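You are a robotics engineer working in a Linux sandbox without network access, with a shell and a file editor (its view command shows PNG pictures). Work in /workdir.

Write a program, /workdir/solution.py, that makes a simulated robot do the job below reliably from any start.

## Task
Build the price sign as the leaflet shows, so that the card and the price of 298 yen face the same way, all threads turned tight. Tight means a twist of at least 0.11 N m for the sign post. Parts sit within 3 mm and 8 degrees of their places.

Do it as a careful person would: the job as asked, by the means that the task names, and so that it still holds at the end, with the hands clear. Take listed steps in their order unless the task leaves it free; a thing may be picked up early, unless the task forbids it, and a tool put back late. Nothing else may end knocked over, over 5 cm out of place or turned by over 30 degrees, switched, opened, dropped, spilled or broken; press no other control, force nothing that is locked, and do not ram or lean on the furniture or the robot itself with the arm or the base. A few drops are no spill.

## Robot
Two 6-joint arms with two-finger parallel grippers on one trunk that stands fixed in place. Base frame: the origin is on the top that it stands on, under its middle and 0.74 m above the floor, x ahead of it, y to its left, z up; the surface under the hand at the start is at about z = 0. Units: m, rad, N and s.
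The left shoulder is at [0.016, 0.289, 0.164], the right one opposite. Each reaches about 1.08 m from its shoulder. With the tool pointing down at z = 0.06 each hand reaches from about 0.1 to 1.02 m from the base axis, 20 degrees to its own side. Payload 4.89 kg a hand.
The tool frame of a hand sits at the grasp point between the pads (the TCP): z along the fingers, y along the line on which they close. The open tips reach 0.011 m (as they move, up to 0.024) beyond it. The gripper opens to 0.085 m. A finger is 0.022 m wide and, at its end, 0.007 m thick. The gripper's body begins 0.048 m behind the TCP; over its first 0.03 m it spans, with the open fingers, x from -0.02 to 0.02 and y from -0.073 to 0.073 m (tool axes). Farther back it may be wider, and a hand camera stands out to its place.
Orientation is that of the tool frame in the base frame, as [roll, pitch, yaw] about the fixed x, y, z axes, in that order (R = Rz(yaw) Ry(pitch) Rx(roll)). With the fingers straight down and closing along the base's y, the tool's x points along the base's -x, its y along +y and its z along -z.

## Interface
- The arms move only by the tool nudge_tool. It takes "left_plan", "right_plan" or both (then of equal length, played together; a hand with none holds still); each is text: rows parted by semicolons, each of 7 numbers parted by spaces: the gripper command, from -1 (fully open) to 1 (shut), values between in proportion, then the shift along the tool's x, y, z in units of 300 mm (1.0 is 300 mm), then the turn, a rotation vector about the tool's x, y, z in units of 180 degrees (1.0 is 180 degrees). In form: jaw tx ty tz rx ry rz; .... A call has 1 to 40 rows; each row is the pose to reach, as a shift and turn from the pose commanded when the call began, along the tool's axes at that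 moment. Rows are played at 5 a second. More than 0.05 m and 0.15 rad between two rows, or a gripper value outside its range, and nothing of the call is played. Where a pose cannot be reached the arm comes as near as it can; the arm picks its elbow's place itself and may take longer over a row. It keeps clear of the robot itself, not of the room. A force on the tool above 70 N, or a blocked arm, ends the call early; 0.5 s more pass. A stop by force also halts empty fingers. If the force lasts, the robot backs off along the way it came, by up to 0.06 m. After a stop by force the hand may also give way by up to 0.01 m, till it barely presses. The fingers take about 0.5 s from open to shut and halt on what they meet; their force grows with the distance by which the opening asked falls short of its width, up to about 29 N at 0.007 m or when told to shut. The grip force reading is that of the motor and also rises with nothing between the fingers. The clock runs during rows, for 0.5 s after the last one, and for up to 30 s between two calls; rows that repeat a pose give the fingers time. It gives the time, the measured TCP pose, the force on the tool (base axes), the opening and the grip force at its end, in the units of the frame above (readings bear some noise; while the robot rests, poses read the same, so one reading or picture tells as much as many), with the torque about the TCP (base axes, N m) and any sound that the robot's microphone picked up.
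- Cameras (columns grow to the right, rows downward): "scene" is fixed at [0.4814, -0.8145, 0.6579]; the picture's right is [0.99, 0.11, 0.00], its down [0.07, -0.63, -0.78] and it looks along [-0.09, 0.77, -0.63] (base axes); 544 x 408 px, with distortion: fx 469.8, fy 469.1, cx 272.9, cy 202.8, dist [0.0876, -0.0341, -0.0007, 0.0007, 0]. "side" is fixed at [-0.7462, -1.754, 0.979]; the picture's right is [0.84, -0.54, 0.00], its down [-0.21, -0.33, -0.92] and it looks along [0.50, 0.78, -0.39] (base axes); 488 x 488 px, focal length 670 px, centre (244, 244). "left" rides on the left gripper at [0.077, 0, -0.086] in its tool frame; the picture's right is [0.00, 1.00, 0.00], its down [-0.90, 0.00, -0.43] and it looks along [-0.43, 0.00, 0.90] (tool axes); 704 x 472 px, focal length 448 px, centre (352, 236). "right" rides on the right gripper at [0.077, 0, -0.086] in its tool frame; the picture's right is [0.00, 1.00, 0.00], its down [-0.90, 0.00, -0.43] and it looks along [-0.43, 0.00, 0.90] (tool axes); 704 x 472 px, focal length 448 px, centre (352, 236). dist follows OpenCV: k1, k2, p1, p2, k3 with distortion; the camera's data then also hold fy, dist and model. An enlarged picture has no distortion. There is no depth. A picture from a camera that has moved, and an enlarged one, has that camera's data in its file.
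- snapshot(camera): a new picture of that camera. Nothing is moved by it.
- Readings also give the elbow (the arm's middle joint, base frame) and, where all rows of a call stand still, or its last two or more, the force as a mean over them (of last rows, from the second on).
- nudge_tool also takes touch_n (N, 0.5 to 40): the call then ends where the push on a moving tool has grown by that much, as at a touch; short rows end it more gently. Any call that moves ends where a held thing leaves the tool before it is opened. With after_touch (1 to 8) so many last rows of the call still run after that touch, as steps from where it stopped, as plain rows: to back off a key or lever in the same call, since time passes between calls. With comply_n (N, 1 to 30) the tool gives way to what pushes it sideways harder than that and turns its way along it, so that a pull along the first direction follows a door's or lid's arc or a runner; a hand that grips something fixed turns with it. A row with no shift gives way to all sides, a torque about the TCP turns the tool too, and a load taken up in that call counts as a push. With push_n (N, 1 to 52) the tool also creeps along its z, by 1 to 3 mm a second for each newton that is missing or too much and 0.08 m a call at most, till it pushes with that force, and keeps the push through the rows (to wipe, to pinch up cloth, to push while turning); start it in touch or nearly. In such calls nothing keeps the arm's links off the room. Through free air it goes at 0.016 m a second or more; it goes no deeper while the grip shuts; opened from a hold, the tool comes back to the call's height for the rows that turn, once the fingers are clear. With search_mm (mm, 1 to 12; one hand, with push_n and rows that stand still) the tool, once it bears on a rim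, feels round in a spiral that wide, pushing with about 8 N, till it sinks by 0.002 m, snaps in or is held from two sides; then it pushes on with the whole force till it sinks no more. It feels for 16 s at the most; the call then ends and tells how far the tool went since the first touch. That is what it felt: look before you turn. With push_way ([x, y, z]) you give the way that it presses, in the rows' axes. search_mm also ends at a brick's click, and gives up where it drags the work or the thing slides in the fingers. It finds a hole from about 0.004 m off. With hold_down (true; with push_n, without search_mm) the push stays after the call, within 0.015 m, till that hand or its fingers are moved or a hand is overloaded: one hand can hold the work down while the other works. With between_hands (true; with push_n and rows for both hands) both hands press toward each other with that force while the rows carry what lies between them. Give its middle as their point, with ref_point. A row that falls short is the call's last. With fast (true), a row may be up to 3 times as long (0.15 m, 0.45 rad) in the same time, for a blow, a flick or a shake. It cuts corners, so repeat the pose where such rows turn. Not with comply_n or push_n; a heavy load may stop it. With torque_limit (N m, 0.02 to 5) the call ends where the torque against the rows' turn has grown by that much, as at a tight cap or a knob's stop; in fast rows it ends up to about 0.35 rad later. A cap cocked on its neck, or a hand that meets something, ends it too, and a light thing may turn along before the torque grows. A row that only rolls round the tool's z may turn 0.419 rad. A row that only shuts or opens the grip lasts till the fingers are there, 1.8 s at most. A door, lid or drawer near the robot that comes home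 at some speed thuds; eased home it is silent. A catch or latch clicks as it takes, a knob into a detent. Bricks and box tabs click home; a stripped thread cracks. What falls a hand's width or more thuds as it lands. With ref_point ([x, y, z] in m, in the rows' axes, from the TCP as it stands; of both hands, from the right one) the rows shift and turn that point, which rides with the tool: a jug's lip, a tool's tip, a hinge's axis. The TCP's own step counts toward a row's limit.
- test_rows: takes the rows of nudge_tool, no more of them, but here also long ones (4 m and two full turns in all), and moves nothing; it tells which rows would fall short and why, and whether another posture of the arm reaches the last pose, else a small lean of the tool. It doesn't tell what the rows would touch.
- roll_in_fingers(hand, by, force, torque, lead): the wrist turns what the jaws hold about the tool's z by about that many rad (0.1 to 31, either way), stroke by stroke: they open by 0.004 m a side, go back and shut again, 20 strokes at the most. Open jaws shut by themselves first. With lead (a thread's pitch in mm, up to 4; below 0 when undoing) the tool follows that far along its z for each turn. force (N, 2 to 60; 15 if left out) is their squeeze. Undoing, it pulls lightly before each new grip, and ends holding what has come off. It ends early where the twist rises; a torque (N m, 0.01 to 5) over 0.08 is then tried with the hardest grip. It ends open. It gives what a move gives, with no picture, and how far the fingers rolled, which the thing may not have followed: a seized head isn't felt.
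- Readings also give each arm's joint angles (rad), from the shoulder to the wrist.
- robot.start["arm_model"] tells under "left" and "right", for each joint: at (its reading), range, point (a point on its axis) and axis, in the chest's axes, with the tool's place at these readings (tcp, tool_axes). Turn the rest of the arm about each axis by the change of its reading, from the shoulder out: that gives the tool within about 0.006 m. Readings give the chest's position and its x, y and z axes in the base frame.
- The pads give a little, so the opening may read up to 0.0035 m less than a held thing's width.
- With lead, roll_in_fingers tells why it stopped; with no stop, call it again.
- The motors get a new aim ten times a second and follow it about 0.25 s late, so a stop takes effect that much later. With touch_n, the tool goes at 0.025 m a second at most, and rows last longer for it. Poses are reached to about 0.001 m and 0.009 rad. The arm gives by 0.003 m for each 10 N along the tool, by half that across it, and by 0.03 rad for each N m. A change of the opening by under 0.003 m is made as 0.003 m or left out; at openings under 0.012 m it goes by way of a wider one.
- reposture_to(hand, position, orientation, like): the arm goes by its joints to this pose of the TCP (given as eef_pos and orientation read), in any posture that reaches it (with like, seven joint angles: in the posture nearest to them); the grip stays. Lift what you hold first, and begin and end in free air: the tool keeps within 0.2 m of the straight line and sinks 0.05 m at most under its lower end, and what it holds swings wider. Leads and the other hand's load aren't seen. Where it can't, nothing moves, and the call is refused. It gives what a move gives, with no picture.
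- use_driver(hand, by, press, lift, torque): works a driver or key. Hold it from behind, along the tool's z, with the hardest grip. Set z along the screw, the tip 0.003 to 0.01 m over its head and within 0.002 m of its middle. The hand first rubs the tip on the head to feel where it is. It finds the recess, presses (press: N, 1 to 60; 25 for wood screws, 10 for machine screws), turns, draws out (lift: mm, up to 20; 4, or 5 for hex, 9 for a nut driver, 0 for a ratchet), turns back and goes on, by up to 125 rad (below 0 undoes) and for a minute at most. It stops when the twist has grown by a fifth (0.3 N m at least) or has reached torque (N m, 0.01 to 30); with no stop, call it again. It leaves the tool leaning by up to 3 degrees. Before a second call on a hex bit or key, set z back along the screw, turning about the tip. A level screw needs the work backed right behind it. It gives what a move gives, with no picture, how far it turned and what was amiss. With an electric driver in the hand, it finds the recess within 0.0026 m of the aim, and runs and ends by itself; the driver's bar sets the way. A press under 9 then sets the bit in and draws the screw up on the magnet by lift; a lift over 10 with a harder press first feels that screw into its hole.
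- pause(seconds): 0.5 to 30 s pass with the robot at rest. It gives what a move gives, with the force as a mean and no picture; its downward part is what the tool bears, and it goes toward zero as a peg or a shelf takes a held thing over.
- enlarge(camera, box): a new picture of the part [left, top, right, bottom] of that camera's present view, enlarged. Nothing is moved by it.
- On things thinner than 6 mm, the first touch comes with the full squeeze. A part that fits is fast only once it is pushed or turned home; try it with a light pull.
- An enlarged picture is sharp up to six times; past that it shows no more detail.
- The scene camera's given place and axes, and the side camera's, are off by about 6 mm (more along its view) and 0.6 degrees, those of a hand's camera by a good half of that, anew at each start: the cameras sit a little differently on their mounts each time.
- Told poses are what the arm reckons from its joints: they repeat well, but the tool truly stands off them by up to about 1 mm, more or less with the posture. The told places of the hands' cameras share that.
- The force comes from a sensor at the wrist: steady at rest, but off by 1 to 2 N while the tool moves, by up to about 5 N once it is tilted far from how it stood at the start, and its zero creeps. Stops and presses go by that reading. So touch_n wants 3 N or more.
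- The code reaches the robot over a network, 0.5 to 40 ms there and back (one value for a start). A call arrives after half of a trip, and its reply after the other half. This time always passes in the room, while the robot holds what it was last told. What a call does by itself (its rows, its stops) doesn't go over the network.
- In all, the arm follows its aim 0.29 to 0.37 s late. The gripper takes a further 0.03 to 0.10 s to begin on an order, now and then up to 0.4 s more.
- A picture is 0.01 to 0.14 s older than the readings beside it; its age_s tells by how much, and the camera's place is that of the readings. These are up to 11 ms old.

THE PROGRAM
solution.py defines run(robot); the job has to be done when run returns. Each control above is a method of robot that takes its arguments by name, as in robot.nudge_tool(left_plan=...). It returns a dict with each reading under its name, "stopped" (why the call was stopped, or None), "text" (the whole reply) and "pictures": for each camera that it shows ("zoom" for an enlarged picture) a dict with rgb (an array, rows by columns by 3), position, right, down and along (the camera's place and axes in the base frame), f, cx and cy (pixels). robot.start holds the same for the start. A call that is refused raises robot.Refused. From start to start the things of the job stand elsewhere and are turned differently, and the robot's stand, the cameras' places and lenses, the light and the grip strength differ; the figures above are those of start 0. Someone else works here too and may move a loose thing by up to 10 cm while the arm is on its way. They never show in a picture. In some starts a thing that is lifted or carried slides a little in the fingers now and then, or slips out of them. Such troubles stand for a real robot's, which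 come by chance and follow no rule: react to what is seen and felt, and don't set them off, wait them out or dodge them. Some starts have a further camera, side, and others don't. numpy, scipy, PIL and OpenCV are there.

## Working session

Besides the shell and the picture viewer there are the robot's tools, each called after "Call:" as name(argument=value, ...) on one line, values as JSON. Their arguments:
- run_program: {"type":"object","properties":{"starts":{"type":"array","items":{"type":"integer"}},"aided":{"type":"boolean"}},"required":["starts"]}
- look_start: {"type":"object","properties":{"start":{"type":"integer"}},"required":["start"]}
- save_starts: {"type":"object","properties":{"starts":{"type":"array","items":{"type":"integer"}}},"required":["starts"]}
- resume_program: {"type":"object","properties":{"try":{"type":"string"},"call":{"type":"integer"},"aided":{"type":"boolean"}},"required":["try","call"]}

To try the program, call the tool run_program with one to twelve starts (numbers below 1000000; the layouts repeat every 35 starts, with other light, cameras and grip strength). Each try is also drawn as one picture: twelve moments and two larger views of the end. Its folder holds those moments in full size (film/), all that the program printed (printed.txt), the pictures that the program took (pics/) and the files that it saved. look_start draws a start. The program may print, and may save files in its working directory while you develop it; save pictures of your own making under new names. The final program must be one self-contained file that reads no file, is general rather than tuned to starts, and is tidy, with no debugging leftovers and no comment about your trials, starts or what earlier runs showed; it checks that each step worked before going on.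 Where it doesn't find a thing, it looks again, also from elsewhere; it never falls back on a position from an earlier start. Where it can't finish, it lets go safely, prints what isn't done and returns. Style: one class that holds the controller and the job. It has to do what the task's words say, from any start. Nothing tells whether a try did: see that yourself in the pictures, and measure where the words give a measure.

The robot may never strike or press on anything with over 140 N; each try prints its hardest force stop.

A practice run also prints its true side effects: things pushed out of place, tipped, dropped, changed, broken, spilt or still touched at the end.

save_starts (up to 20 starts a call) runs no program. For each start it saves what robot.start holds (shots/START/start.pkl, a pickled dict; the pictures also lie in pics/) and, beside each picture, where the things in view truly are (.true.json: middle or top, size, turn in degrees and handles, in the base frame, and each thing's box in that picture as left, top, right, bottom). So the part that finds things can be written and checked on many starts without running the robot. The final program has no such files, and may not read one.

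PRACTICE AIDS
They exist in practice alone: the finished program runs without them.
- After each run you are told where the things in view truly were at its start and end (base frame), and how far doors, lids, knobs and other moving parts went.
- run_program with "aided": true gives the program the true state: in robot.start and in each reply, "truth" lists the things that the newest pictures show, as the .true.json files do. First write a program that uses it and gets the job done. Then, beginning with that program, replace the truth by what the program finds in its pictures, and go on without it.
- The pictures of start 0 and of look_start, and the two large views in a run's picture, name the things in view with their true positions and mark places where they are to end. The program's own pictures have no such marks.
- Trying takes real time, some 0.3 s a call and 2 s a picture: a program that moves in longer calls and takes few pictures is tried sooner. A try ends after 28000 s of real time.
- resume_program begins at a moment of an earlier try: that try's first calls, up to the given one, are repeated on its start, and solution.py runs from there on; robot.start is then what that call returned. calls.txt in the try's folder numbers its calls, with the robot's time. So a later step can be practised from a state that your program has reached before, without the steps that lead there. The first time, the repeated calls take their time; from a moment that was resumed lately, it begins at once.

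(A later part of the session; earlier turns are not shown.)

```bash
cd /workdir/dev; cat p4_see.py
```

```text
    # ------------------------------------------------------------------ pictures

    def picture(self, hand, window=None):
        """A new picture from the hand's camera, or an enlarged part of one."""
        if window is None:
            data = self.robot.snapshot(camera=hand)["pictures"][hand]
        else:
            data = self.robot.enlarge(camera=hand, box=[int(value) for value in window])["pictures"]["zoom"]
        view = self.view_from(hand, self.tool(hand), self.tool(OTHER[hand]), self.opening(hand))
        view.rgb, view.f, view.centre = data["rgb"].astype(np.float32), data["f"], np.array([data["cx"], data["cy"]]) - 0.5
        return view

    def close_up(self, hand, points):
        """An enlarged picture of the points."""
        pixels = self.project(self.view_from(hand, self.tool(hand), self.tool(OTHER[hand]), 0), points)
        half = PICTURE_SIZE / 2 * np.clip((np.ptp(pixels, axis=0) / PICTURE_SIZE).max() * 1.15 + 0.03, 0.2, 1)
        middle = np.clip((pixels.min(0) + pixels.max(0)) / 2, half, PICTURE_SIZE - half)
        return self.picture(hand, [*(middle - half), *(middle + half)])

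    def view_from(self, hand, tool, other_tool, opening):
        """The camera's data for this pose of the tool, with the parts of the robot that may stand in its way."""
        tip = self.tip_reach(opening)
        fingers = np.array([box(length, width, tip - back, tip - front, y=side * (opening / 2 + inner + width / 2))
                            for length, inner, width, back, front in FINGER for side in (-1, 1)])
        own, other = self.arm_shape(hand, tool), self.arm_shape(OTHER[hand], other_tool)
        spheres = [TRUNK, self.hand_shape(other_tool, self.opening(OTHER[hand]))]
        spheres += ([own.near, own.middle] if own else []) + ([other.near, other.middle, other.far] if other else [])
        return Record(hand=hand, tool=tool, fingers=fingers, spheres=np.vstack(spheres), masks=None,
                      f=FOCAL_LENGTH, centre=PICTURE_SIZE / 2)

    def camera(self, view):
        return view.tool @ self.mounts[view.hand]

    def project(self, view, points):
        """Columns and rows at which the points show."""
        local = moved(inverse(self.camera(view)), points)
        return local[..., :2] / np.maximum(local[..., 2:], 1e-3) * view.f + view.centre

    def colours(self, view, pixels):
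        """Red, green and blue at these pixels, with the camera's colour cast taken out."""
        where = np.moveaxis(pixels[..., ::-1], -1, 0)
        planes = [map_coordinates(view.rgb[..., i], where, order=1, mode="nearest") for i in range(3)]
        return np.stack(planes, -1) / self.greys[view.hand]

    @staticmethod
    def tint(colours, name):
        """A measure that falls from a surface of this kind to what lies around it."""
        red, green, blue = np.moveaxis(colours, -1, 0)
        if name in ("red", "orange"):
            return (red - green) / (red + green + 0.15)
        if name in ("yellow", "wood"):
            return (green - blue) / (green + blue + 0.15)
        return np.sqrt((green + 2 * blue) / 3) if name == "bright" else -np.sqrt((2 * red + green) / 3)

    @staticmethod
    def entry(solids, origin, rays, shrink=0.0):
        """After what share of each ray it first enters one of the solids; infinite if it never does."""
        start, half, rays = origin - solids[:, :3], solids[:, 3:6] - shrink, rays[:, None] + 1e-12
        first, last = (-half * np.sign(rays) - start) / rays, (half * np.sign(rays) - start) / rays
        square, inner = (rays[..., :2] ** 2).sum(2), (rays[..., :2] * start[:, :2]).sum(2)
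        rest = inner ** 2 - square * ((start[:, :2] ** 2).sum(1) - half[:, 0] ** 2)
        root, is_drum = np.sign(rest) * np.sqrt(np.abs(rest)), solids[:, 6] > 0
        first[:, is_drum, :2] = ((-inner - root) / square)[:, is_drum, None]
        last[:, is_drum, :2] = ((-inner + root) / square)[:, is_drum, None]
        first, last = first.max(2), last.min(2)
        return np.where((first < last) & (last > 0), first, np.inf).min(1)

    def in_sight(self, view, points, things, merging=None):
        """Which points the picture shows; with merging, not those in front of a thing of that colour either."""
        eye, pixels = self.camera(view)[:3, 3], self.project(view, points)
        rays = points - eye
        seen = ((pixels > 4) & (pixels < PICTURE_SIZE - 5)).all(1)
        seen &= self.entry(view.fingers, self.mounts[view.hand][:3, 3], rays @ view.tool[:3, :3]) > 1
        centres = view.spheres[:, :3] - eye
        shares = np.clip(rays @ centres.T / (rays ** 2).sum(1)[:, None], 0, 1)
        squares = (centres ** 2).sum(1) - shares * (2 * rays @ centres.T - shares * (rays ** 2).sum(1)[:, None])
        seen &= (squares > (view.spheres[:, 3] + 0.004) ** 2).all(1)
        for thing in things:
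            share = self.entry(SHAPES[thing.kind], moved(inverse(thing.pose), eye), rays @ thing.pose[:3, :3], 0.0004)
            seen &= np.isinf(share) if merging and BODY.get(thing.kind) == merging else share > 1
        return seen

    # ------------------------------------------------------------------ fitting models to edges

    @staticmethod
    def outline(corners, pixels):
        """Points on the outline of a convex piece whose corners show at these pixels, and the outline's way at each."""
        order = cv2.convexHull(pixels.astype(np.float32), returnPoints=False)[:, 0]
        points, ways = [], []
        for a, b in zip(corners[order], corners[np.roll(order, -1)]):
            length = np.linalg.norm(b - a)
            count = 1 if length < 0.003 else int(np.clip(length / 0.003, 4, 40))
            points.append(a + np.outer((np.arange(count) + 0.7) / (count + 0.4), b - a))
            ways.append(np.tile((b - a) / length, (count, 1)))
        return np.vstack(points), np.vstack(ways), pixels[order]

    def edges(self, view, kind, pose, things):
        """The edges of a thing that the picture should show, in the thing's frame, each group with its tint."""
        pieces, groups = looks(kind, pose), []
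        outlines = [self.outline(corners, self.project(view, moved(pose, corners))) for *_, corners in pieces]
        hulls = [hull for (_, is_body, _), (*_, hull) in zip(pieces, outlines) if is_body]
        for (tint, is_body, _), (points, ways, own) in zip(pieces, outlines):
            places = moved(pose, points)
            if is_body:
                seen, pixels = self.in_sight(view, places, things, tint), self.project(view, places)[:, None]
                for hull in hulls:
                    inward = unit(np.roll(hull, -1, 0) - hull)[:, ::-1] * [-1, 1]
                    seen &= hull is own or ((pixels - hull) * inward).sum(2).min(1) < 0.1
            else:
                seen = self.in_sight(view, places, things + [Record(kind=kind, pose=pose)] * (kind != "leaflet"))
            groups.append((tint, points[seen], ways[seen]))
        return groups

    def find_edges(self, view, pose, tint, points, ways, reach):
        """Across each edge, within reach: the pixel where the tint falls most, the edge's normal and that fall."""
        places = moved(pose, points)
        pixels = self.project(view, places)
        along = unit(self.project(view, moved(pose, points + 1e-4 * ways)) - pixels)
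        normals = along[:, ::-1] * [1, -1]
        width = float(np.clip(reach * view.f / np.linalg.norm(places - self.camera(view)[:3, 3], axis=1).mean(), 1.5, 60))
        steps = np.arange(-int(width * 2) - 8, int(width * 2) + 9) / 2
        grid = pixels[:, None, None] + steps[:, None, None] * normals[:, None, None] + np.arange(-1, 2)[:, None] * along[:, None, None]
        colours = self.colours(view, grid).mean(2)
        either_way = tint in ("any", "shiny")
        profile = np.sqrt(colours) if either_way else self.tint(colours, tint)
        fall = -gaussian_filter1d(profile, 1.6, axis=1, order=1)[:, 7:-7] * 6
        fall = np.abs(fall).mean(2) if either_way else fall
        steps, rows = steps[7:-7], np.arange(len(points))
        peaks = (fall[:, 1:-1] >= fall[:, :-2]) & (fall[:, 1:-1] > fall[:, 2:])
        best = (np.minimum(fall[:, 1:-1], 0.25 + 0.2 * fall[:, 1:-1]) * peaks * (1 - 0.5 * (steps[1:-1] / width) ** 2)).argmax(1) + 1
        before, at, after = fall[rows, best - 1], fall[rows, best], fall[rows, best + 1]
        offsets = steps[best] + np.clip(0.25 * (before - after) / np.minimum(before - 2 * at + after, -1e-9), -0.25, 0.25)
        return pixels + offsets[:, None] * normals, normals, np.maximum(at, 0) * peaks[rows, best - 1], width

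    def fit(self, views, edges_in, pose, freedom, reach, frame=np.eye(4)):
        """Moves a model till its edges lie on those of the pictures.

        freedom: how far it may be off along and about the axes of a frame in it. Gives the pose, the share
        of the edges that were found there, that of the first piece's worst side, their number, and how uncertain each
        of the six values remains.
        """
        freedom, values, start = np.array(freedom, float), np.zeros(6), pose

        def posed(values):
            return start @ frame @ shift(*values[:3] * freedom[:3]) @ turn(*values[3:] * freedom[3:]) @ inverse(frame)
        for reach in np.geomspace(reach, 0.0008, 2 + int(np.log2(reach / 0.0008) * 1.3)).tolist() + [0.0008]:
            pose = posed(values)
            sets = [(view, points, *self.find_edges(view, pose, tint, points, ways, reach), piece, tint not in ("any", "dim"))
                    for view in views for piece, (tint, points, ways) in enumerate(edges_in(view, pose)) if len(points)]
            if not sets:
                return Record(pose=start, share=0.0, worst=0.0, count=0, doubt=freedom)
            falls = np.concatenate([entry[4] for entry in sets])
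            widths, pieces, telling = np.vstack([np.tile(entry[5:], (len(entry[4]), 1)) for entry in sets]).T

            def misses(values):
                return np.concatenate([((self.project(view, moved(posed(values), points)) - found) * normals).sum(1)
                                       for view, points, found, normals, *_ in sets])
            miss = misses(values)
            slopes = np.stack([(misses(values + 0.01 * axis) - miss) / 0.01 for axis in np.eye(6)], 1)
            change = np.zeros(6)
            for scale in (1, 0.6, 0.4, 0.25, 0.25):
                spread = np.maximum(scale * widths, 0.5)
                weights = np.clip(falls / FAINT - 0.5, 0, 1) / (1 + ((miss + slopes @ change) / spread) ** 2) ** 2 / spread
                stiffness = slopes.T @ (slopes * weights[:, None]) + np.eye(6)
                change = -np.linalg.solve(stiffness, slopes.T @ (weights * miss) + values)
            values, miss = values + change, miss + slopes @ change
        found = (falls > FAINT) & (np.abs(miss) < np.maximum(widths, 1.3))
        facing = np.concatenate([np.arctan2(*entry[3].T) for entry in sets])
        sides = (pieces * 4 + np.round(facing * 2 / np.pi) % 4).astype(int)
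        sizes = np.bincount(sides)[sides]
        weights = telling * np.minimum(sizes, 6) / sizes
        worst = min((found[sides == side].mean() for side in range(4) if (sides == side).sum() > 9), default=1.0)
        return Record(pose=posed(values), share=weights @ found / max(weights.sum(), 1), worst=worst, count=telling.sum(),
                      doubt=np.sqrt(np.diag(np.linalg.inv(stiffness))) * freedom)

    def standing_near(self, pose, but):
        return [thing for thing in self.things if thing is not but and apart(thing.pose, pose) < 0.4]

    def locate(self, views, kind, pose, freedom, reach, but=None, frame=np.eye(4)):
        """Fits a thing of this kind to the pictures, from about this pose."""
        near = self.standing_near(pose, but)
        return self.fit(views, lambda view, at: self.edges(view, kind, at, near), pose, freedom, reach, frame)

    def locate_on_table(self, views, kind, pose, play, reach, but=None, loose=0.0):
        """Fits a thing that may have slid or turned on what it rests on; a loose one may also lean otherwise."""
        spin = 0 if kind in ROUND_KINDS and stands(pose) else play * (10 if stands(pose) else 20)
        middle = inverse(pose) @ shift(*moved(pose, self.corners(kind).mean(0)))
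        freedom = play, play, loose, loose * 40, loose * 40, spin
        fits = [self.locate(views, kind, pose, freedom, reach, but, middle)]
        if kind in ("post", "tube") and not stands(pose) and fits[0].share > 0.2:
            # The gleams along a lying metal part are easily taken for its edges.
            fits += [self.locate(views, kind, shift(*aside * pose[:3, 1]) @ fits[0].pose, freedom, 0.003, but, middle)
                     for aside in (-0.006, -0.003, 0.003, 0.006)]
        return max(fits, key=lambda fit: fit.share)

    def locate_seated(self, views, part, pose):
        """Fits a part that sits on a holder at about this pose; one that leans in its slot is given upright, with its lean."""
        if part.kind not in (*LEANING, "flag"):
            return self.locate(views, part.kind, pose, (0.001, 0.001, 0.0015, 0.02, 0.015, 0.01), 0.004, part)
        slot = shift(z=-0.078 * (part.kind == "flag"))
        fit = max((self.locate(views, part.kind, pose @ slot @ turn(x=lean) @ inverse(slot), (0.002, 0.0007, 0, 0.02, 0, 0.02), 0.004, part, slot)
                   for lean in (0, 0.025, -0.025, 0.055, -0.055)), key=lambda fit: fit.share)
        fit.lean = rotation_vector(inverse(pose) @ fit.pose)[0]
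        fit.pose = fit.pose @ slot @ turn(x=-fit.lean) @ inverse(slot)
        return fit

    def calibrate(self, hand, views):
        """Finds how the camera sits on the hand from its pictures of the fully open fingers."""
        greys = [view.rgb[(view.rgb.min(2) > 70) & (np.ptp(view.rgb, axis=2) < 0.25 * view.rgb.max(2))] for view in views]
        self.greys[hand] = np.median(np.vstack(greys), axis=0)
        groups, shares = [], np.linspace(0, 1, 12)[:, None]
        for tint, *ends in FINGER_EDGES:
            for side, (a, b) in ((1, ends), (-1, ends[::-1])):
                a, b = np.multiply([a, b], [1e-3, side * 1e-3, 1e-3])
                groups.append((tint, a + shares * (b - a), np.tile(unit(b - a), (12, 1))))

        def edges_in(view, pose):
            shown = [np.abs(2 * self.project(view, moved(pose, points)) - PICTURE_SIZE) < PICTURE_SIZE - 12 for _, points, _ in groups]
            return [(tint, points[ok], ways[ok]) for (tint, points, ways), ok in zip(groups, np.all(shown, 2))]
        views = [Record(**{**vars(view), "tool": np.eye(4)}) for view in views]
        fits = []
        for guess in sorted(product((0, 0.0045, -0.0045, 0.009, -0.009), repeat=3), key=np.linalg.norm)[:57]:
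            fits.append(self.fit(views, edges_in, shift(*guess), [0.004] * 3 + [0.008] * 3, 0.006))
            if fits[-1].share > 0.85:
                break
        result = max(fits, key=lambda fit: fit.share)
        if result.share > 0.6:
            self.mounts[hand] = inverse(result.pose) @ self.mounts[hand]
        return result.share > 0.6

    def locate_with_load(self, views, holder, freedom, reach):
        """Fits a thing together with the parts that sit firmly on it."""
        members = [(holder, np.eye(4))] + [(part, part.seat) for part in self.things if part.holder is holder]

        def edges_in(view, pose):
            things = [Record(kind=part.kind, pose=pose @ seat) for part, seat in members]
            others = [thing for thing in self.standing_near(pose, holder) if thing.holder is not holder]
            return [(tint, moved(seat, points), ways @ seat[:3, :3].T) for thing, (_, seat) in zip(things, members)
                    if thing.kind not in (*LEANING, "flag")
                    for tint, points, ways in self.edges(view, thing.kind, thing.pose, others + [t for t in things if t is not thing])]
        return self.fit(views, edges_in, holder.pose, freedom, reach)
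```

```bash
cd /workdir/dev; cat p4_find.py
```

```text
    # ------------------------------------------------------------------ finding things

    def shows(self, view, tint):
        """For each pixel of the picture, whether it has this colour."""
        if not view.masks:
            colours = cv2.GaussianBlur(view.rgb, (0, 0), 0.7) / self.greys[view.hand]
            sparse = colours[::4, ::4]
            greys = sparse[(sparse.min(2) > 0.5) & (np.ptp(sparse, axis=2) < 0.08)]
            colours /= np.median(greys) if len(greys) else 1.0
            measures = np.dstack([self.tint(colours, "red"), self.tint(colours, "yellow"), colours.mean(2)])
            view.masks = {name: cv2.inRange(measures, *limits) for name, limits in COLOURS.items()}
        return view.masks[tint].astype(np.float32) / 255

    def colour_map(self, views, tint, xs, ys, height, things):
        """For each cell of a level grid, the share of the pictures in which it has this colour."""
        grid = np.stack([*np.meshgrid(xs, ys), np.full((len(ys), len(xs)), height)], -1)
        coarse, votes, voters = grid[2::4, 2::4], 0.01, 0.1
        for view in views:
            seen = self.in_sight(view, coarse.reshape(-1, 3), things, tint).reshape(coarse.shape[:2])
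            seen = cv2.resize(seen.astype(np.float32), grid.shape[1::-1]) > 0.99
            pixels = self.project(view, grid).clip(-9, 999).astype(np.float32)
            votes = votes + seen * cv2.remap(self.shows(view, tint), pixels, None, cv2.INTER_LINEAR)
            voters = voters + seen
        return (votes / voters).astype(np.float32)

    def candidates(self, views, kind, cue, rest, area, things):
        """Poses in the area at which a patch of colour has the shape of this piece of the thing, with their scores."""
        tint, _, first = cue
        middle = moved(rest, first).mean(0)
        pieces = [moved(rest, corners) - middle for name, is_body, corners in looks(kind, rest) if name == tint and is_body or corners is first]
        pieces = [corners for corners in pieces if corners[:, 2].min() < 0.005]
        xs, ys = (np.arange(low, high, CELL) for low, high in zip(*area))
        colour = self.colour_map(views, tint, xs, ys, middle[2], things)
        radius = np.hypot(*np.vstack(pieces)[:, :2].T).max()
        size, count = int(radius / CELL) + 6, 1 if kind in ROUND_KINDS and stands(rest) else 12 + int(radius / 0.002)
        best, yaws = np.full(colour.shape, -1.0), np.zeros(colour.shape)
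        for yaw in np.linspace(-np.pi, 0, count, endpoint=False):
            inside = np.zeros((2 * size + 1,) * 2, np.float32)
            for corners in pieces:
                cells = moved(turn(z=yaw), corners)[:, :2] / CELL + size
                cv2.fillConvexPoly(inside, cv2.convexHull(np.round(cells * 16).astype(np.int32)), 1.0, shift=4)
            around = cv2.dilate(inside, np.ones((9, 9))) - cv2.dilate(inside, np.ones((3, 3)))
            score = cv2.filter2D(colour, -1, inside / inside.sum() - 1.3 * around / around.sum(), borderType=0)
            yaws[score > best], best = yaw, np.maximum(best, score)
        peaks = np.argwhere((best >= cv2.dilate(best, np.ones((11, 11)))) & (best > max(0.12, best.max() / 3)))
        for row, column in sorted(peaks, key=lambda cell: -best[tuple(cell)]):
            centre = np.array([[xs[column], ys[row], middle[2]]])
            if all(self.distance_to(thing, centre)[0] > 0.003 for thing in things):
                yield flat(*centre[0, :2], 0, yaws[row, column]) @ shift(*-middle[:2]) @ rest, best[row, column]

    def search(self, views, kind, rest, area, but, most):
        """The fits of those things of this kind in the area that are not known yet, the surest first."""
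        known, found = [thing for thing in self.things if but is None or but not in (thing, thing.holder)], []
        cues = looks(kind, rest)[:2 if kind == "tube" else 1]
        for pose, score in chain(*(islice(self.candidates(views, kind, cue, rest, area, known), most) for cue in cues)):
            shown = [view for view in views if self.in_sight(view, moved(pose, cues[0][2]), []).any()]
            fit = self.locate_on_table(shown, kind, pose, 0.008, 0.006 if kind in ROUND_KINDS else 0.012, but)
            fit.score, outline = score, moved(fit.pose, self.corners(kind))
            base = np.array([[*outline.mean(0)[:2], outline[:, 2].min() + 0.003]])
            is_free = not stands(rest) or all(self.distance_to(thing, base)[0] > 0 for thing in known)
            if fit.count > 20 and is_free and all(apart(fit.pose, other.pose) > 0.015 for other in found):
                found.append(fit)
        return sorted(found, key=lambda fit: -fit.share - fit.score / 2)

    # ------------------------------------------------------------------ looking about

    def vantages(self, hand, points, facing, before=(), but=None):
        """Rated poses of the tool from which the hand sees the points, unlike the views before; the best first."""
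        options, middle = [], points.mean(0)
        for lean, azimuth, distance in product((0.1, 0.45, 0.75, 1.0), ROUND, (0.32, 0.42, 0.52)):
            ray = moved(turn(z=azimuth) @ turn(y=lean), UP)
            eye = middle + distance * ray
            tool = flat(*eye, azimuth + np.pi) @ turn(y=0.3 - lean) @ DOWN @ shift(*-CAMERA[:3, 3])
            if self.body_gap(hand, tool, FULL_OPENING) < 0.015:
                continue
            arm = self.arm_shape(hand, tool)
            spheres = np.vstack([self.hand_shape(tool, FULL_OPENING), arm.far, arm.middle])
            if (spheres[:, 2] - spheres[:, 3]).min() > self.headroom and self.room_gap(spheres) > 0.04:
                view = self.view_from(hand, tool, self.aim[OTHER[hand]], FULL_OPENING)
                rating = 3 * self.in_sight(view, points, [thing for thing in self.things if thing is not but]).mean() + min(ray @ facing, 0.75) - distance
                rating -= 0.1 * apart(tool, self.aim[hand]) + 0.6 * any(np.linalg.norm(self.camera(view)[:3, 3] - eye) < 0.12 for view in before)
                options.append(Record(rating=rating, hand=hand, tool=tool))
        return sorted(options, key=lambda option: -option.rating)

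    def go_and_look(self, points, facing=UP, before=(), but=None):
        """Brings the better placed of the empty hands to where it sees the points, and tells which."""
        options = []
        for hand, bearing in product([hand for hand in HANDS if not self.held[hand]], PARKS[:2]):
            with self.supposing():
                self.suppose_parked(hand, bearing)
                options += [(option.rating + 0.1 * (hand == self.busy) + 0.1 * bearing, hand, bearing, option.tool)
                            for option in self.vantages(hand, points, facing, before, but)[:4]]
        for _, hand, bearing, tool in sorted(options, key=lambda option: -option[0]):
            self.set_opening(hand, FULL_OPENING)
            with self.supposing():
                self.suppose_parked(hand, bearing)
                if not self.way_to(hand, tool):
                    continue
            self.make_way(hand, bearing)
            self.travel(hand, tool)
            return hand
        raise Trouble("no hand gets a view of the place")

    def more_views(self, views, near):
        """Adds views of the table, one at a time: of the places least seen so far, from that point outward."""
        spots = np.array([(x, y, 0.015) for x in np.arange(-0.13, 0.6, 0.03) for y in np.arange(-0.62, 0.6, 0.03)])
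        bases = np.array([ARM_BASE, ARM_BASE * MIRROR["left"], (0, 0, 0)])
        free = np.linalg.norm((spots[:, None] - bases)[..., :2], axis=2).min(1) > 0.095
        spots = spots[np.all([free] + [self.distance_to(thing, spots) > 0.01 for thing in self.things], 0)]
        cost = np.linalg.norm((spots - near)[:, :2], axis=1)
        for _ in range(10):
            seen = sum(self.in_sight(view, spots, self.things) * 1.0 for view in views)
            spot = spots[np.argmin(cost + 0.35 * seen)]
            patch = np.linalg.norm(spots - spot, axis=1) < 0.07
            cost[patch] += 0.2
            views.append(self.picture(self.go_and_look(spots[patch], UP, views)))
            yield

    def add(self, kind, pose, holder=None, entry=0.0):
        """Notes a thing; a part that comes on a holder has its home there."""
        seat = holder and inverse(holder.pose) @ pose
        home = holder and Record(holder=holder, seat=seat, entry=entry)
        self.things.append(Record(kind=kind, name=kind, pose=pose, holder=holder, seat=seat, home=home, grip=None, pinch=None, is_read=True))
        return self.things[-1]

    def place(self, thing, pose):
        """Notes where a thing is now, and with it what it holds."""
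        thing.pose = pose
        for part in self.things:
            if part.holder is thing:
                part.pose = pose @ part.seat
        if thing.holder:
            thing.seat = inverse(thing.holder.pose) @ pose
            if thing.home and thing.home.holder is thing.holder and stands(pose):
                thing.home.seat = thing.seat

    def look_down(self, hand):
        """Pictures of the hand's half of the table from above; they also tell how its camera sits."""
        views, fingers, side = [], [], MIRROR[hand][1]
        for x, y, yaw in SURVEY:
            self.travel(hand, flat(x, y * side, 0.52, yaw * side) @ turn(y=CAMERA_TILT) @ DOWN @ shift(*-CAMERA[:3, 3]))
            views.append(self.picture(hand))
            fingers += [self.picture(hand, window) for window in FINGER_WINDOWS if len(views) < 3]
        if not self.calibrate(hand, views + fingers):
            raise Trouble(f"the {hand} camera does not show its fingers as it should")
        self.park(hand)
        return views

    def on_pegs(self, views):
        """The fits of those posts on the peg block that are not known yet, the surest first."""
        seats = [self.the("peg block").pose @ shift(x, 0, 0.012) for x in PEGS]
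        fits = [self.locate_on_table(views, "post", seat, 0.002, 0.004) for seat in seats
                if all(apart(seat, thing.pose) > 0.02 for thing in self.things if thing.kind == "post")]
        return sorted((fit for fit in fits if fit.count > 20), key=lambda fit: -fit.share)

    def survey(self):
        """Finds everything on the table and reads the tiles and the card."""
        for hand in HANDS:
            self.go(hand, self.at_height(self.aim[hand], 0.4))
        self.park("left")
        views, found = self.look_down("right") + self.look_down("left"), {}
        for kind, count in STOCK.items():
            for _ in range(count):
                for _ in chain([None], self.more_views(views, np.array([0.3, 0, 0]))):
                    area = FAR_SIDE if kind == "leaflet" else TABLE
                    fits = self.on_pegs(views) if kind == "post" else self.search(views, kind, np.eye(4), area, None, 40)
                    if fits and fits[0].share > (0.4 if kind == "leaflet" else SURE):
                        break
                else:
                    raise Trouble(f"a {kind} is nowhere to be seen")
                found[kind] = self.add(kind, fits[0].pose, found["peg block"] if kind == "post" else None, 0.014)
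        self.sign, self.headroom = found["foot"], 0.12
        tiles = [self.add("tile", found["tile rack"].pose @ shift(x, 0, 0.006), found["tile rack"], 0.014) for x in RACK_SLOTS]
        self.read(tiles)
        self.read([self.add("card", found["card rack"].pose @ shift(z=0.006), found["card rack"], 0.014)])
        for tile, index in zip(tiles, linear_sum_assignment([-self.likeness(tile.print) for tile in tiles])[1]):
            tile.name = f"tile {MARKS[index]}"

    def read(self, parts):
        """Looks at flat parts that stand in a row, or at a part that has fallen, till it is known which way each faces."""
        unread, before = list(parts), []
        front, read_face = (UP, self.read_slots) if parts[0].kind in RAILS else ((0, -1, 0), self.read_print)
        for part in parts:
            part.is_read = False
        for _ in range(6):
            points = np.vstack([moved(part.pose, PRINTS[part.kind][::4, ::4].reshape(-1, 3)) for part in unread])
            before.append(self.close_up(self.go_and_look(points, unread[0].pose[:3, :3] @ front, before), points))
            unread = [part for part in unread if not read_face(before[-1], part)]
            if not unread:
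                return
        raise Trouble(f"it cannot be seen which way the {parts[0].kind} faces")

    def read_slots(self, view, rail):
        """Turns the rail's pose over if the side taken for its top has no slots; tells whether the picture shows that side."""
        fitted = Record(kind=rail.kind, pose=self.locate_on_table([view], rail.kind, rail.pose, 0.002, 0.004, rail).pose)
        top = moved(fitted.pose, PRINTS[rail.kind])
        seen = self.in_sight(view, top.reshape(-1, 3), self.standing_near(rail.pose, rail) + [fitted]).reshape(top.shape[:2]).all(0)
        rail.is_read = seen.sum() > 11
        if rail.is_read:
            rows = self.colours(view, self.project(view, top[:, seen]))[..., 0].mean(1)
            if rows[4:9].min() > 0.9 * min(rows[:3].max(), rows[-3:].max()):
                self.place(rail, rail.pose @ shift(z=0.022) @ turn(x=np.pi))
        return rail.is_read

    def read_print(self, view, part):
        """Notes the print on the face that the picture shows and turns the part's pose to match; tells whether that settles it."""
        fit = self.locate([view], part.kind, part.pose, (0.002, 0.001, 0.0005, 0.01, 0.005, 0.01), 0.003, part)
        face = moved(fit.pose, PRINTS[part.kind])
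        if (self.in_sight(view, face.reshape(-1, 3), self.standing_near(part.pose, part)).mean() < 0.85
                or moved(inverse(part.pose), self.camera(view)[:3, 3])[1] > 0):
            return False
        colours = self.colours(view, self.project(view, face))
        part.print = np.clip(3 - 4 * colours[..., 1] / np.percentile(colours[..., 1], 85), 0, 1)
        if part.print.mean() < 0.04:
            self.place(part, part.pose @ turn(z=np.pi))
            return part.pose[2, 1] > 0.3
        if part.kind == "card":
            # The golden croquettes are pictured left of the text.
            yellow, part.is_read = self.tint(colours, "yellow"), True
            is_upright = yellow[:, :9].mean() > yellow[:, -9:].mean()
        else:
            likeness = self.likeness(part.print)
            part.is_read = likeness.max() > 0.7 and part.name in ("tile", f"tile {MARKS[likeness.argmax()]}")
            is_upright = part.print[:12].mean() > 0.04 or likeness.max() > 0.5
        if not is_upright:
            self.place(part, self.upended(part))
        return part.is_read or not is_upright

    def upended(self, part):
        """The pose of a flat part with its top and bottom edges changed over."""
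        return part.pose @ shift(z=self.corners(part.kind)[:, 2].max()) @ turn(y=np.pi)

    @staticmethod
    def likeness(face):
        """How well the print on a tile's face agrees with each of the marks."""
        sample = cv2.resize(face[2:30, 4:21].astype(np.float32), GLYPHS.shape[:0:-1], interpolation=cv2.INTER_AREA)
        sample, *glyphs = (unit(pattern.ravel() - pattern.mean()) for pattern in (sample, *GLYPHS))
        return np.array(glyphs) @ sample

    def confirm(self, views, holder):
        """Tells whether the pictures show the holder and its load about where they were, and notes just where."""
        fit = self.locate_with_load(views, holder, (0.002, 0.002, 0, 0, 0, 0.02), 0.005)
        if fit.share > 0.5 and fit.worst > 0.3 and fit.doubt[:2].max() < 0.001:
            self.place(holder, fit.pose)
            return True
        return False

    def track(self, views, holder):
        """Tells whether the pictures show the holder, where it was or at a new place."""
        last = holder.pose
        if self.confirm(views, holder):
            return True
        for fit in self.search(views, holder.kind, np.eye(4), (last[:2, 3] - 0.28, last[:2, 3] + 0.28), holder, 14)[:3]:
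            self.place(holder, fit.pose @ turn(z=np.pi * (fit.pose[:3, 0] @ last[:3, 0] < 0)))
            if self.confirm(views, holder):
                return True
        self.place(holder, last)
        return False

    def seek_holder(self, holder, views):
        for _ in chain([None], self.more_views(views, holder.pose[:3, 3].copy())):
            if views and self.track(views, holder):
                return
        raise Trouble(f"the {holder.name} is nowhere to be seen")

    def oddness(self, thing, pose):
        """How much speaks against the thing resting at this pose: some if it would float, all if it would cut into something."""
        points = moved(pose, self.corners(thing.kind, 0.003))
        points = points[self.distance_to(Record(kind=thing.kind, pose=pose), points) < 0.0003]
        gaps = np.min([self.distance_to(other, points) for other in self.things if other is not thing], 0)
        least = min(gaps.min(), points[:, 2].min())
        return 1.0 if least < -0.003 or (gaps < -0.0015).mean() > 0.015 else 0.25 * (least > 0.003)

    def sightings(self, views, thing, places, radius):
        """Fits of a lost part: at these places, or near where it was, standing or fallen over; each with its holder."""
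        for place in places:
            for rise in [0] if thing.kind in LEANING else np.arange(0, place.entry + 0.004, 0.008):
                fit = self.locate_seated(views, thing, shift(z=rise) @ self.pose_of(place))
                fit.holder, fit.rating = place.holder, fit.share + 0.05 - rise
                yield fit
            for cocked in COCKED.get(thing.kind, ()):
                freedom = 0.004, 0.0007, 0.002, 0.03, 0.08, 0.02
                fit = self.locate(views, thing.kind, self.pose_of(place) @ cocked, freedom, 0.006, thing, shift(z=0.02))
                fit.holder, fit.rating = None, fit.share
                yield fit
        area = np.clip(thing.pose[:2, 3] + [[-radius], [radius]], *TABLE)
        rests = [np.eye(4)] * (thing.kind != "card") + [turn(z=yaw) @ rest for rest in FALLEN.get(thing.kind, ()) for yaw in (0, np.pi)]
        for rest, level in product(rests, (0, 0.011, 0.02)):
            for level_fit in self.search(views, thing.kind, shift(z=level) @ rest, area, thing, 4 if stands(rest) else 2):
                fits = [level_fit]
                if (not stands(rest) or thing.kind in RAILS) and len(views) > 1:
                    fits.append(self.locate_on_table(views, thing.kind, level_fit.pose, 0.005, 0.008, thing, 0.005))
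                for fit in fits:
                    fit.holder, fit.rating = None, fit.share - 0.06 * (fit is not level_fit) + min(level_fit.score - 0.3, 0)
                    fit.rating -= self.oddness(thing, fit.pose)
                    yield fit

    def seek(self, thing, places=()):
        """Finds a part that is not where it was thought to be, and makes sure of it from a second side."""
        views, checked = [], []
        places = [place for place in places if apart(self.pose_of(place), thing.pose) < 0.25]
        for holder in dict.fromkeys(place.holder for place in places):
            self.seek_holder(holder, views)
        explorer = self.more_views(views, thing.pose[:3, 3].copy())
        for _ in range(12):
            fits = [fit for fit in self.sightings(views, thing, places, 0.15 + 0.04 * len(views)) if fit.count > 25] if views else []
            fit = max(fits, key=lambda fit: fit.rating, default=None)
            if fit and fit.rating > 0.35:
                points = moved(fit.pose, self.corners(thing.kind))
                witnesses = sum(self.in_sight(view, points, self.standing_near(fit.pose, thing)).mean() > 0.5 for view in views)
                if fit.rating > SURE and witnesses > 1:
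                    thing.holder = fit.holder
                    return self.place(thing, fit.pose)
                if sum(np.linalg.norm(points.mean(0) - spot) < 0.04 for spot in checked) < 2:
                    checked.append(points.mean(0))
                    views.append(self.picture(self.go_and_look(points + 0.003 * UP, UP, views, thing)))
                    continue
            next(explorer, None)
        raise Trouble(f"the {thing.name} is nowhere to be seen")
```

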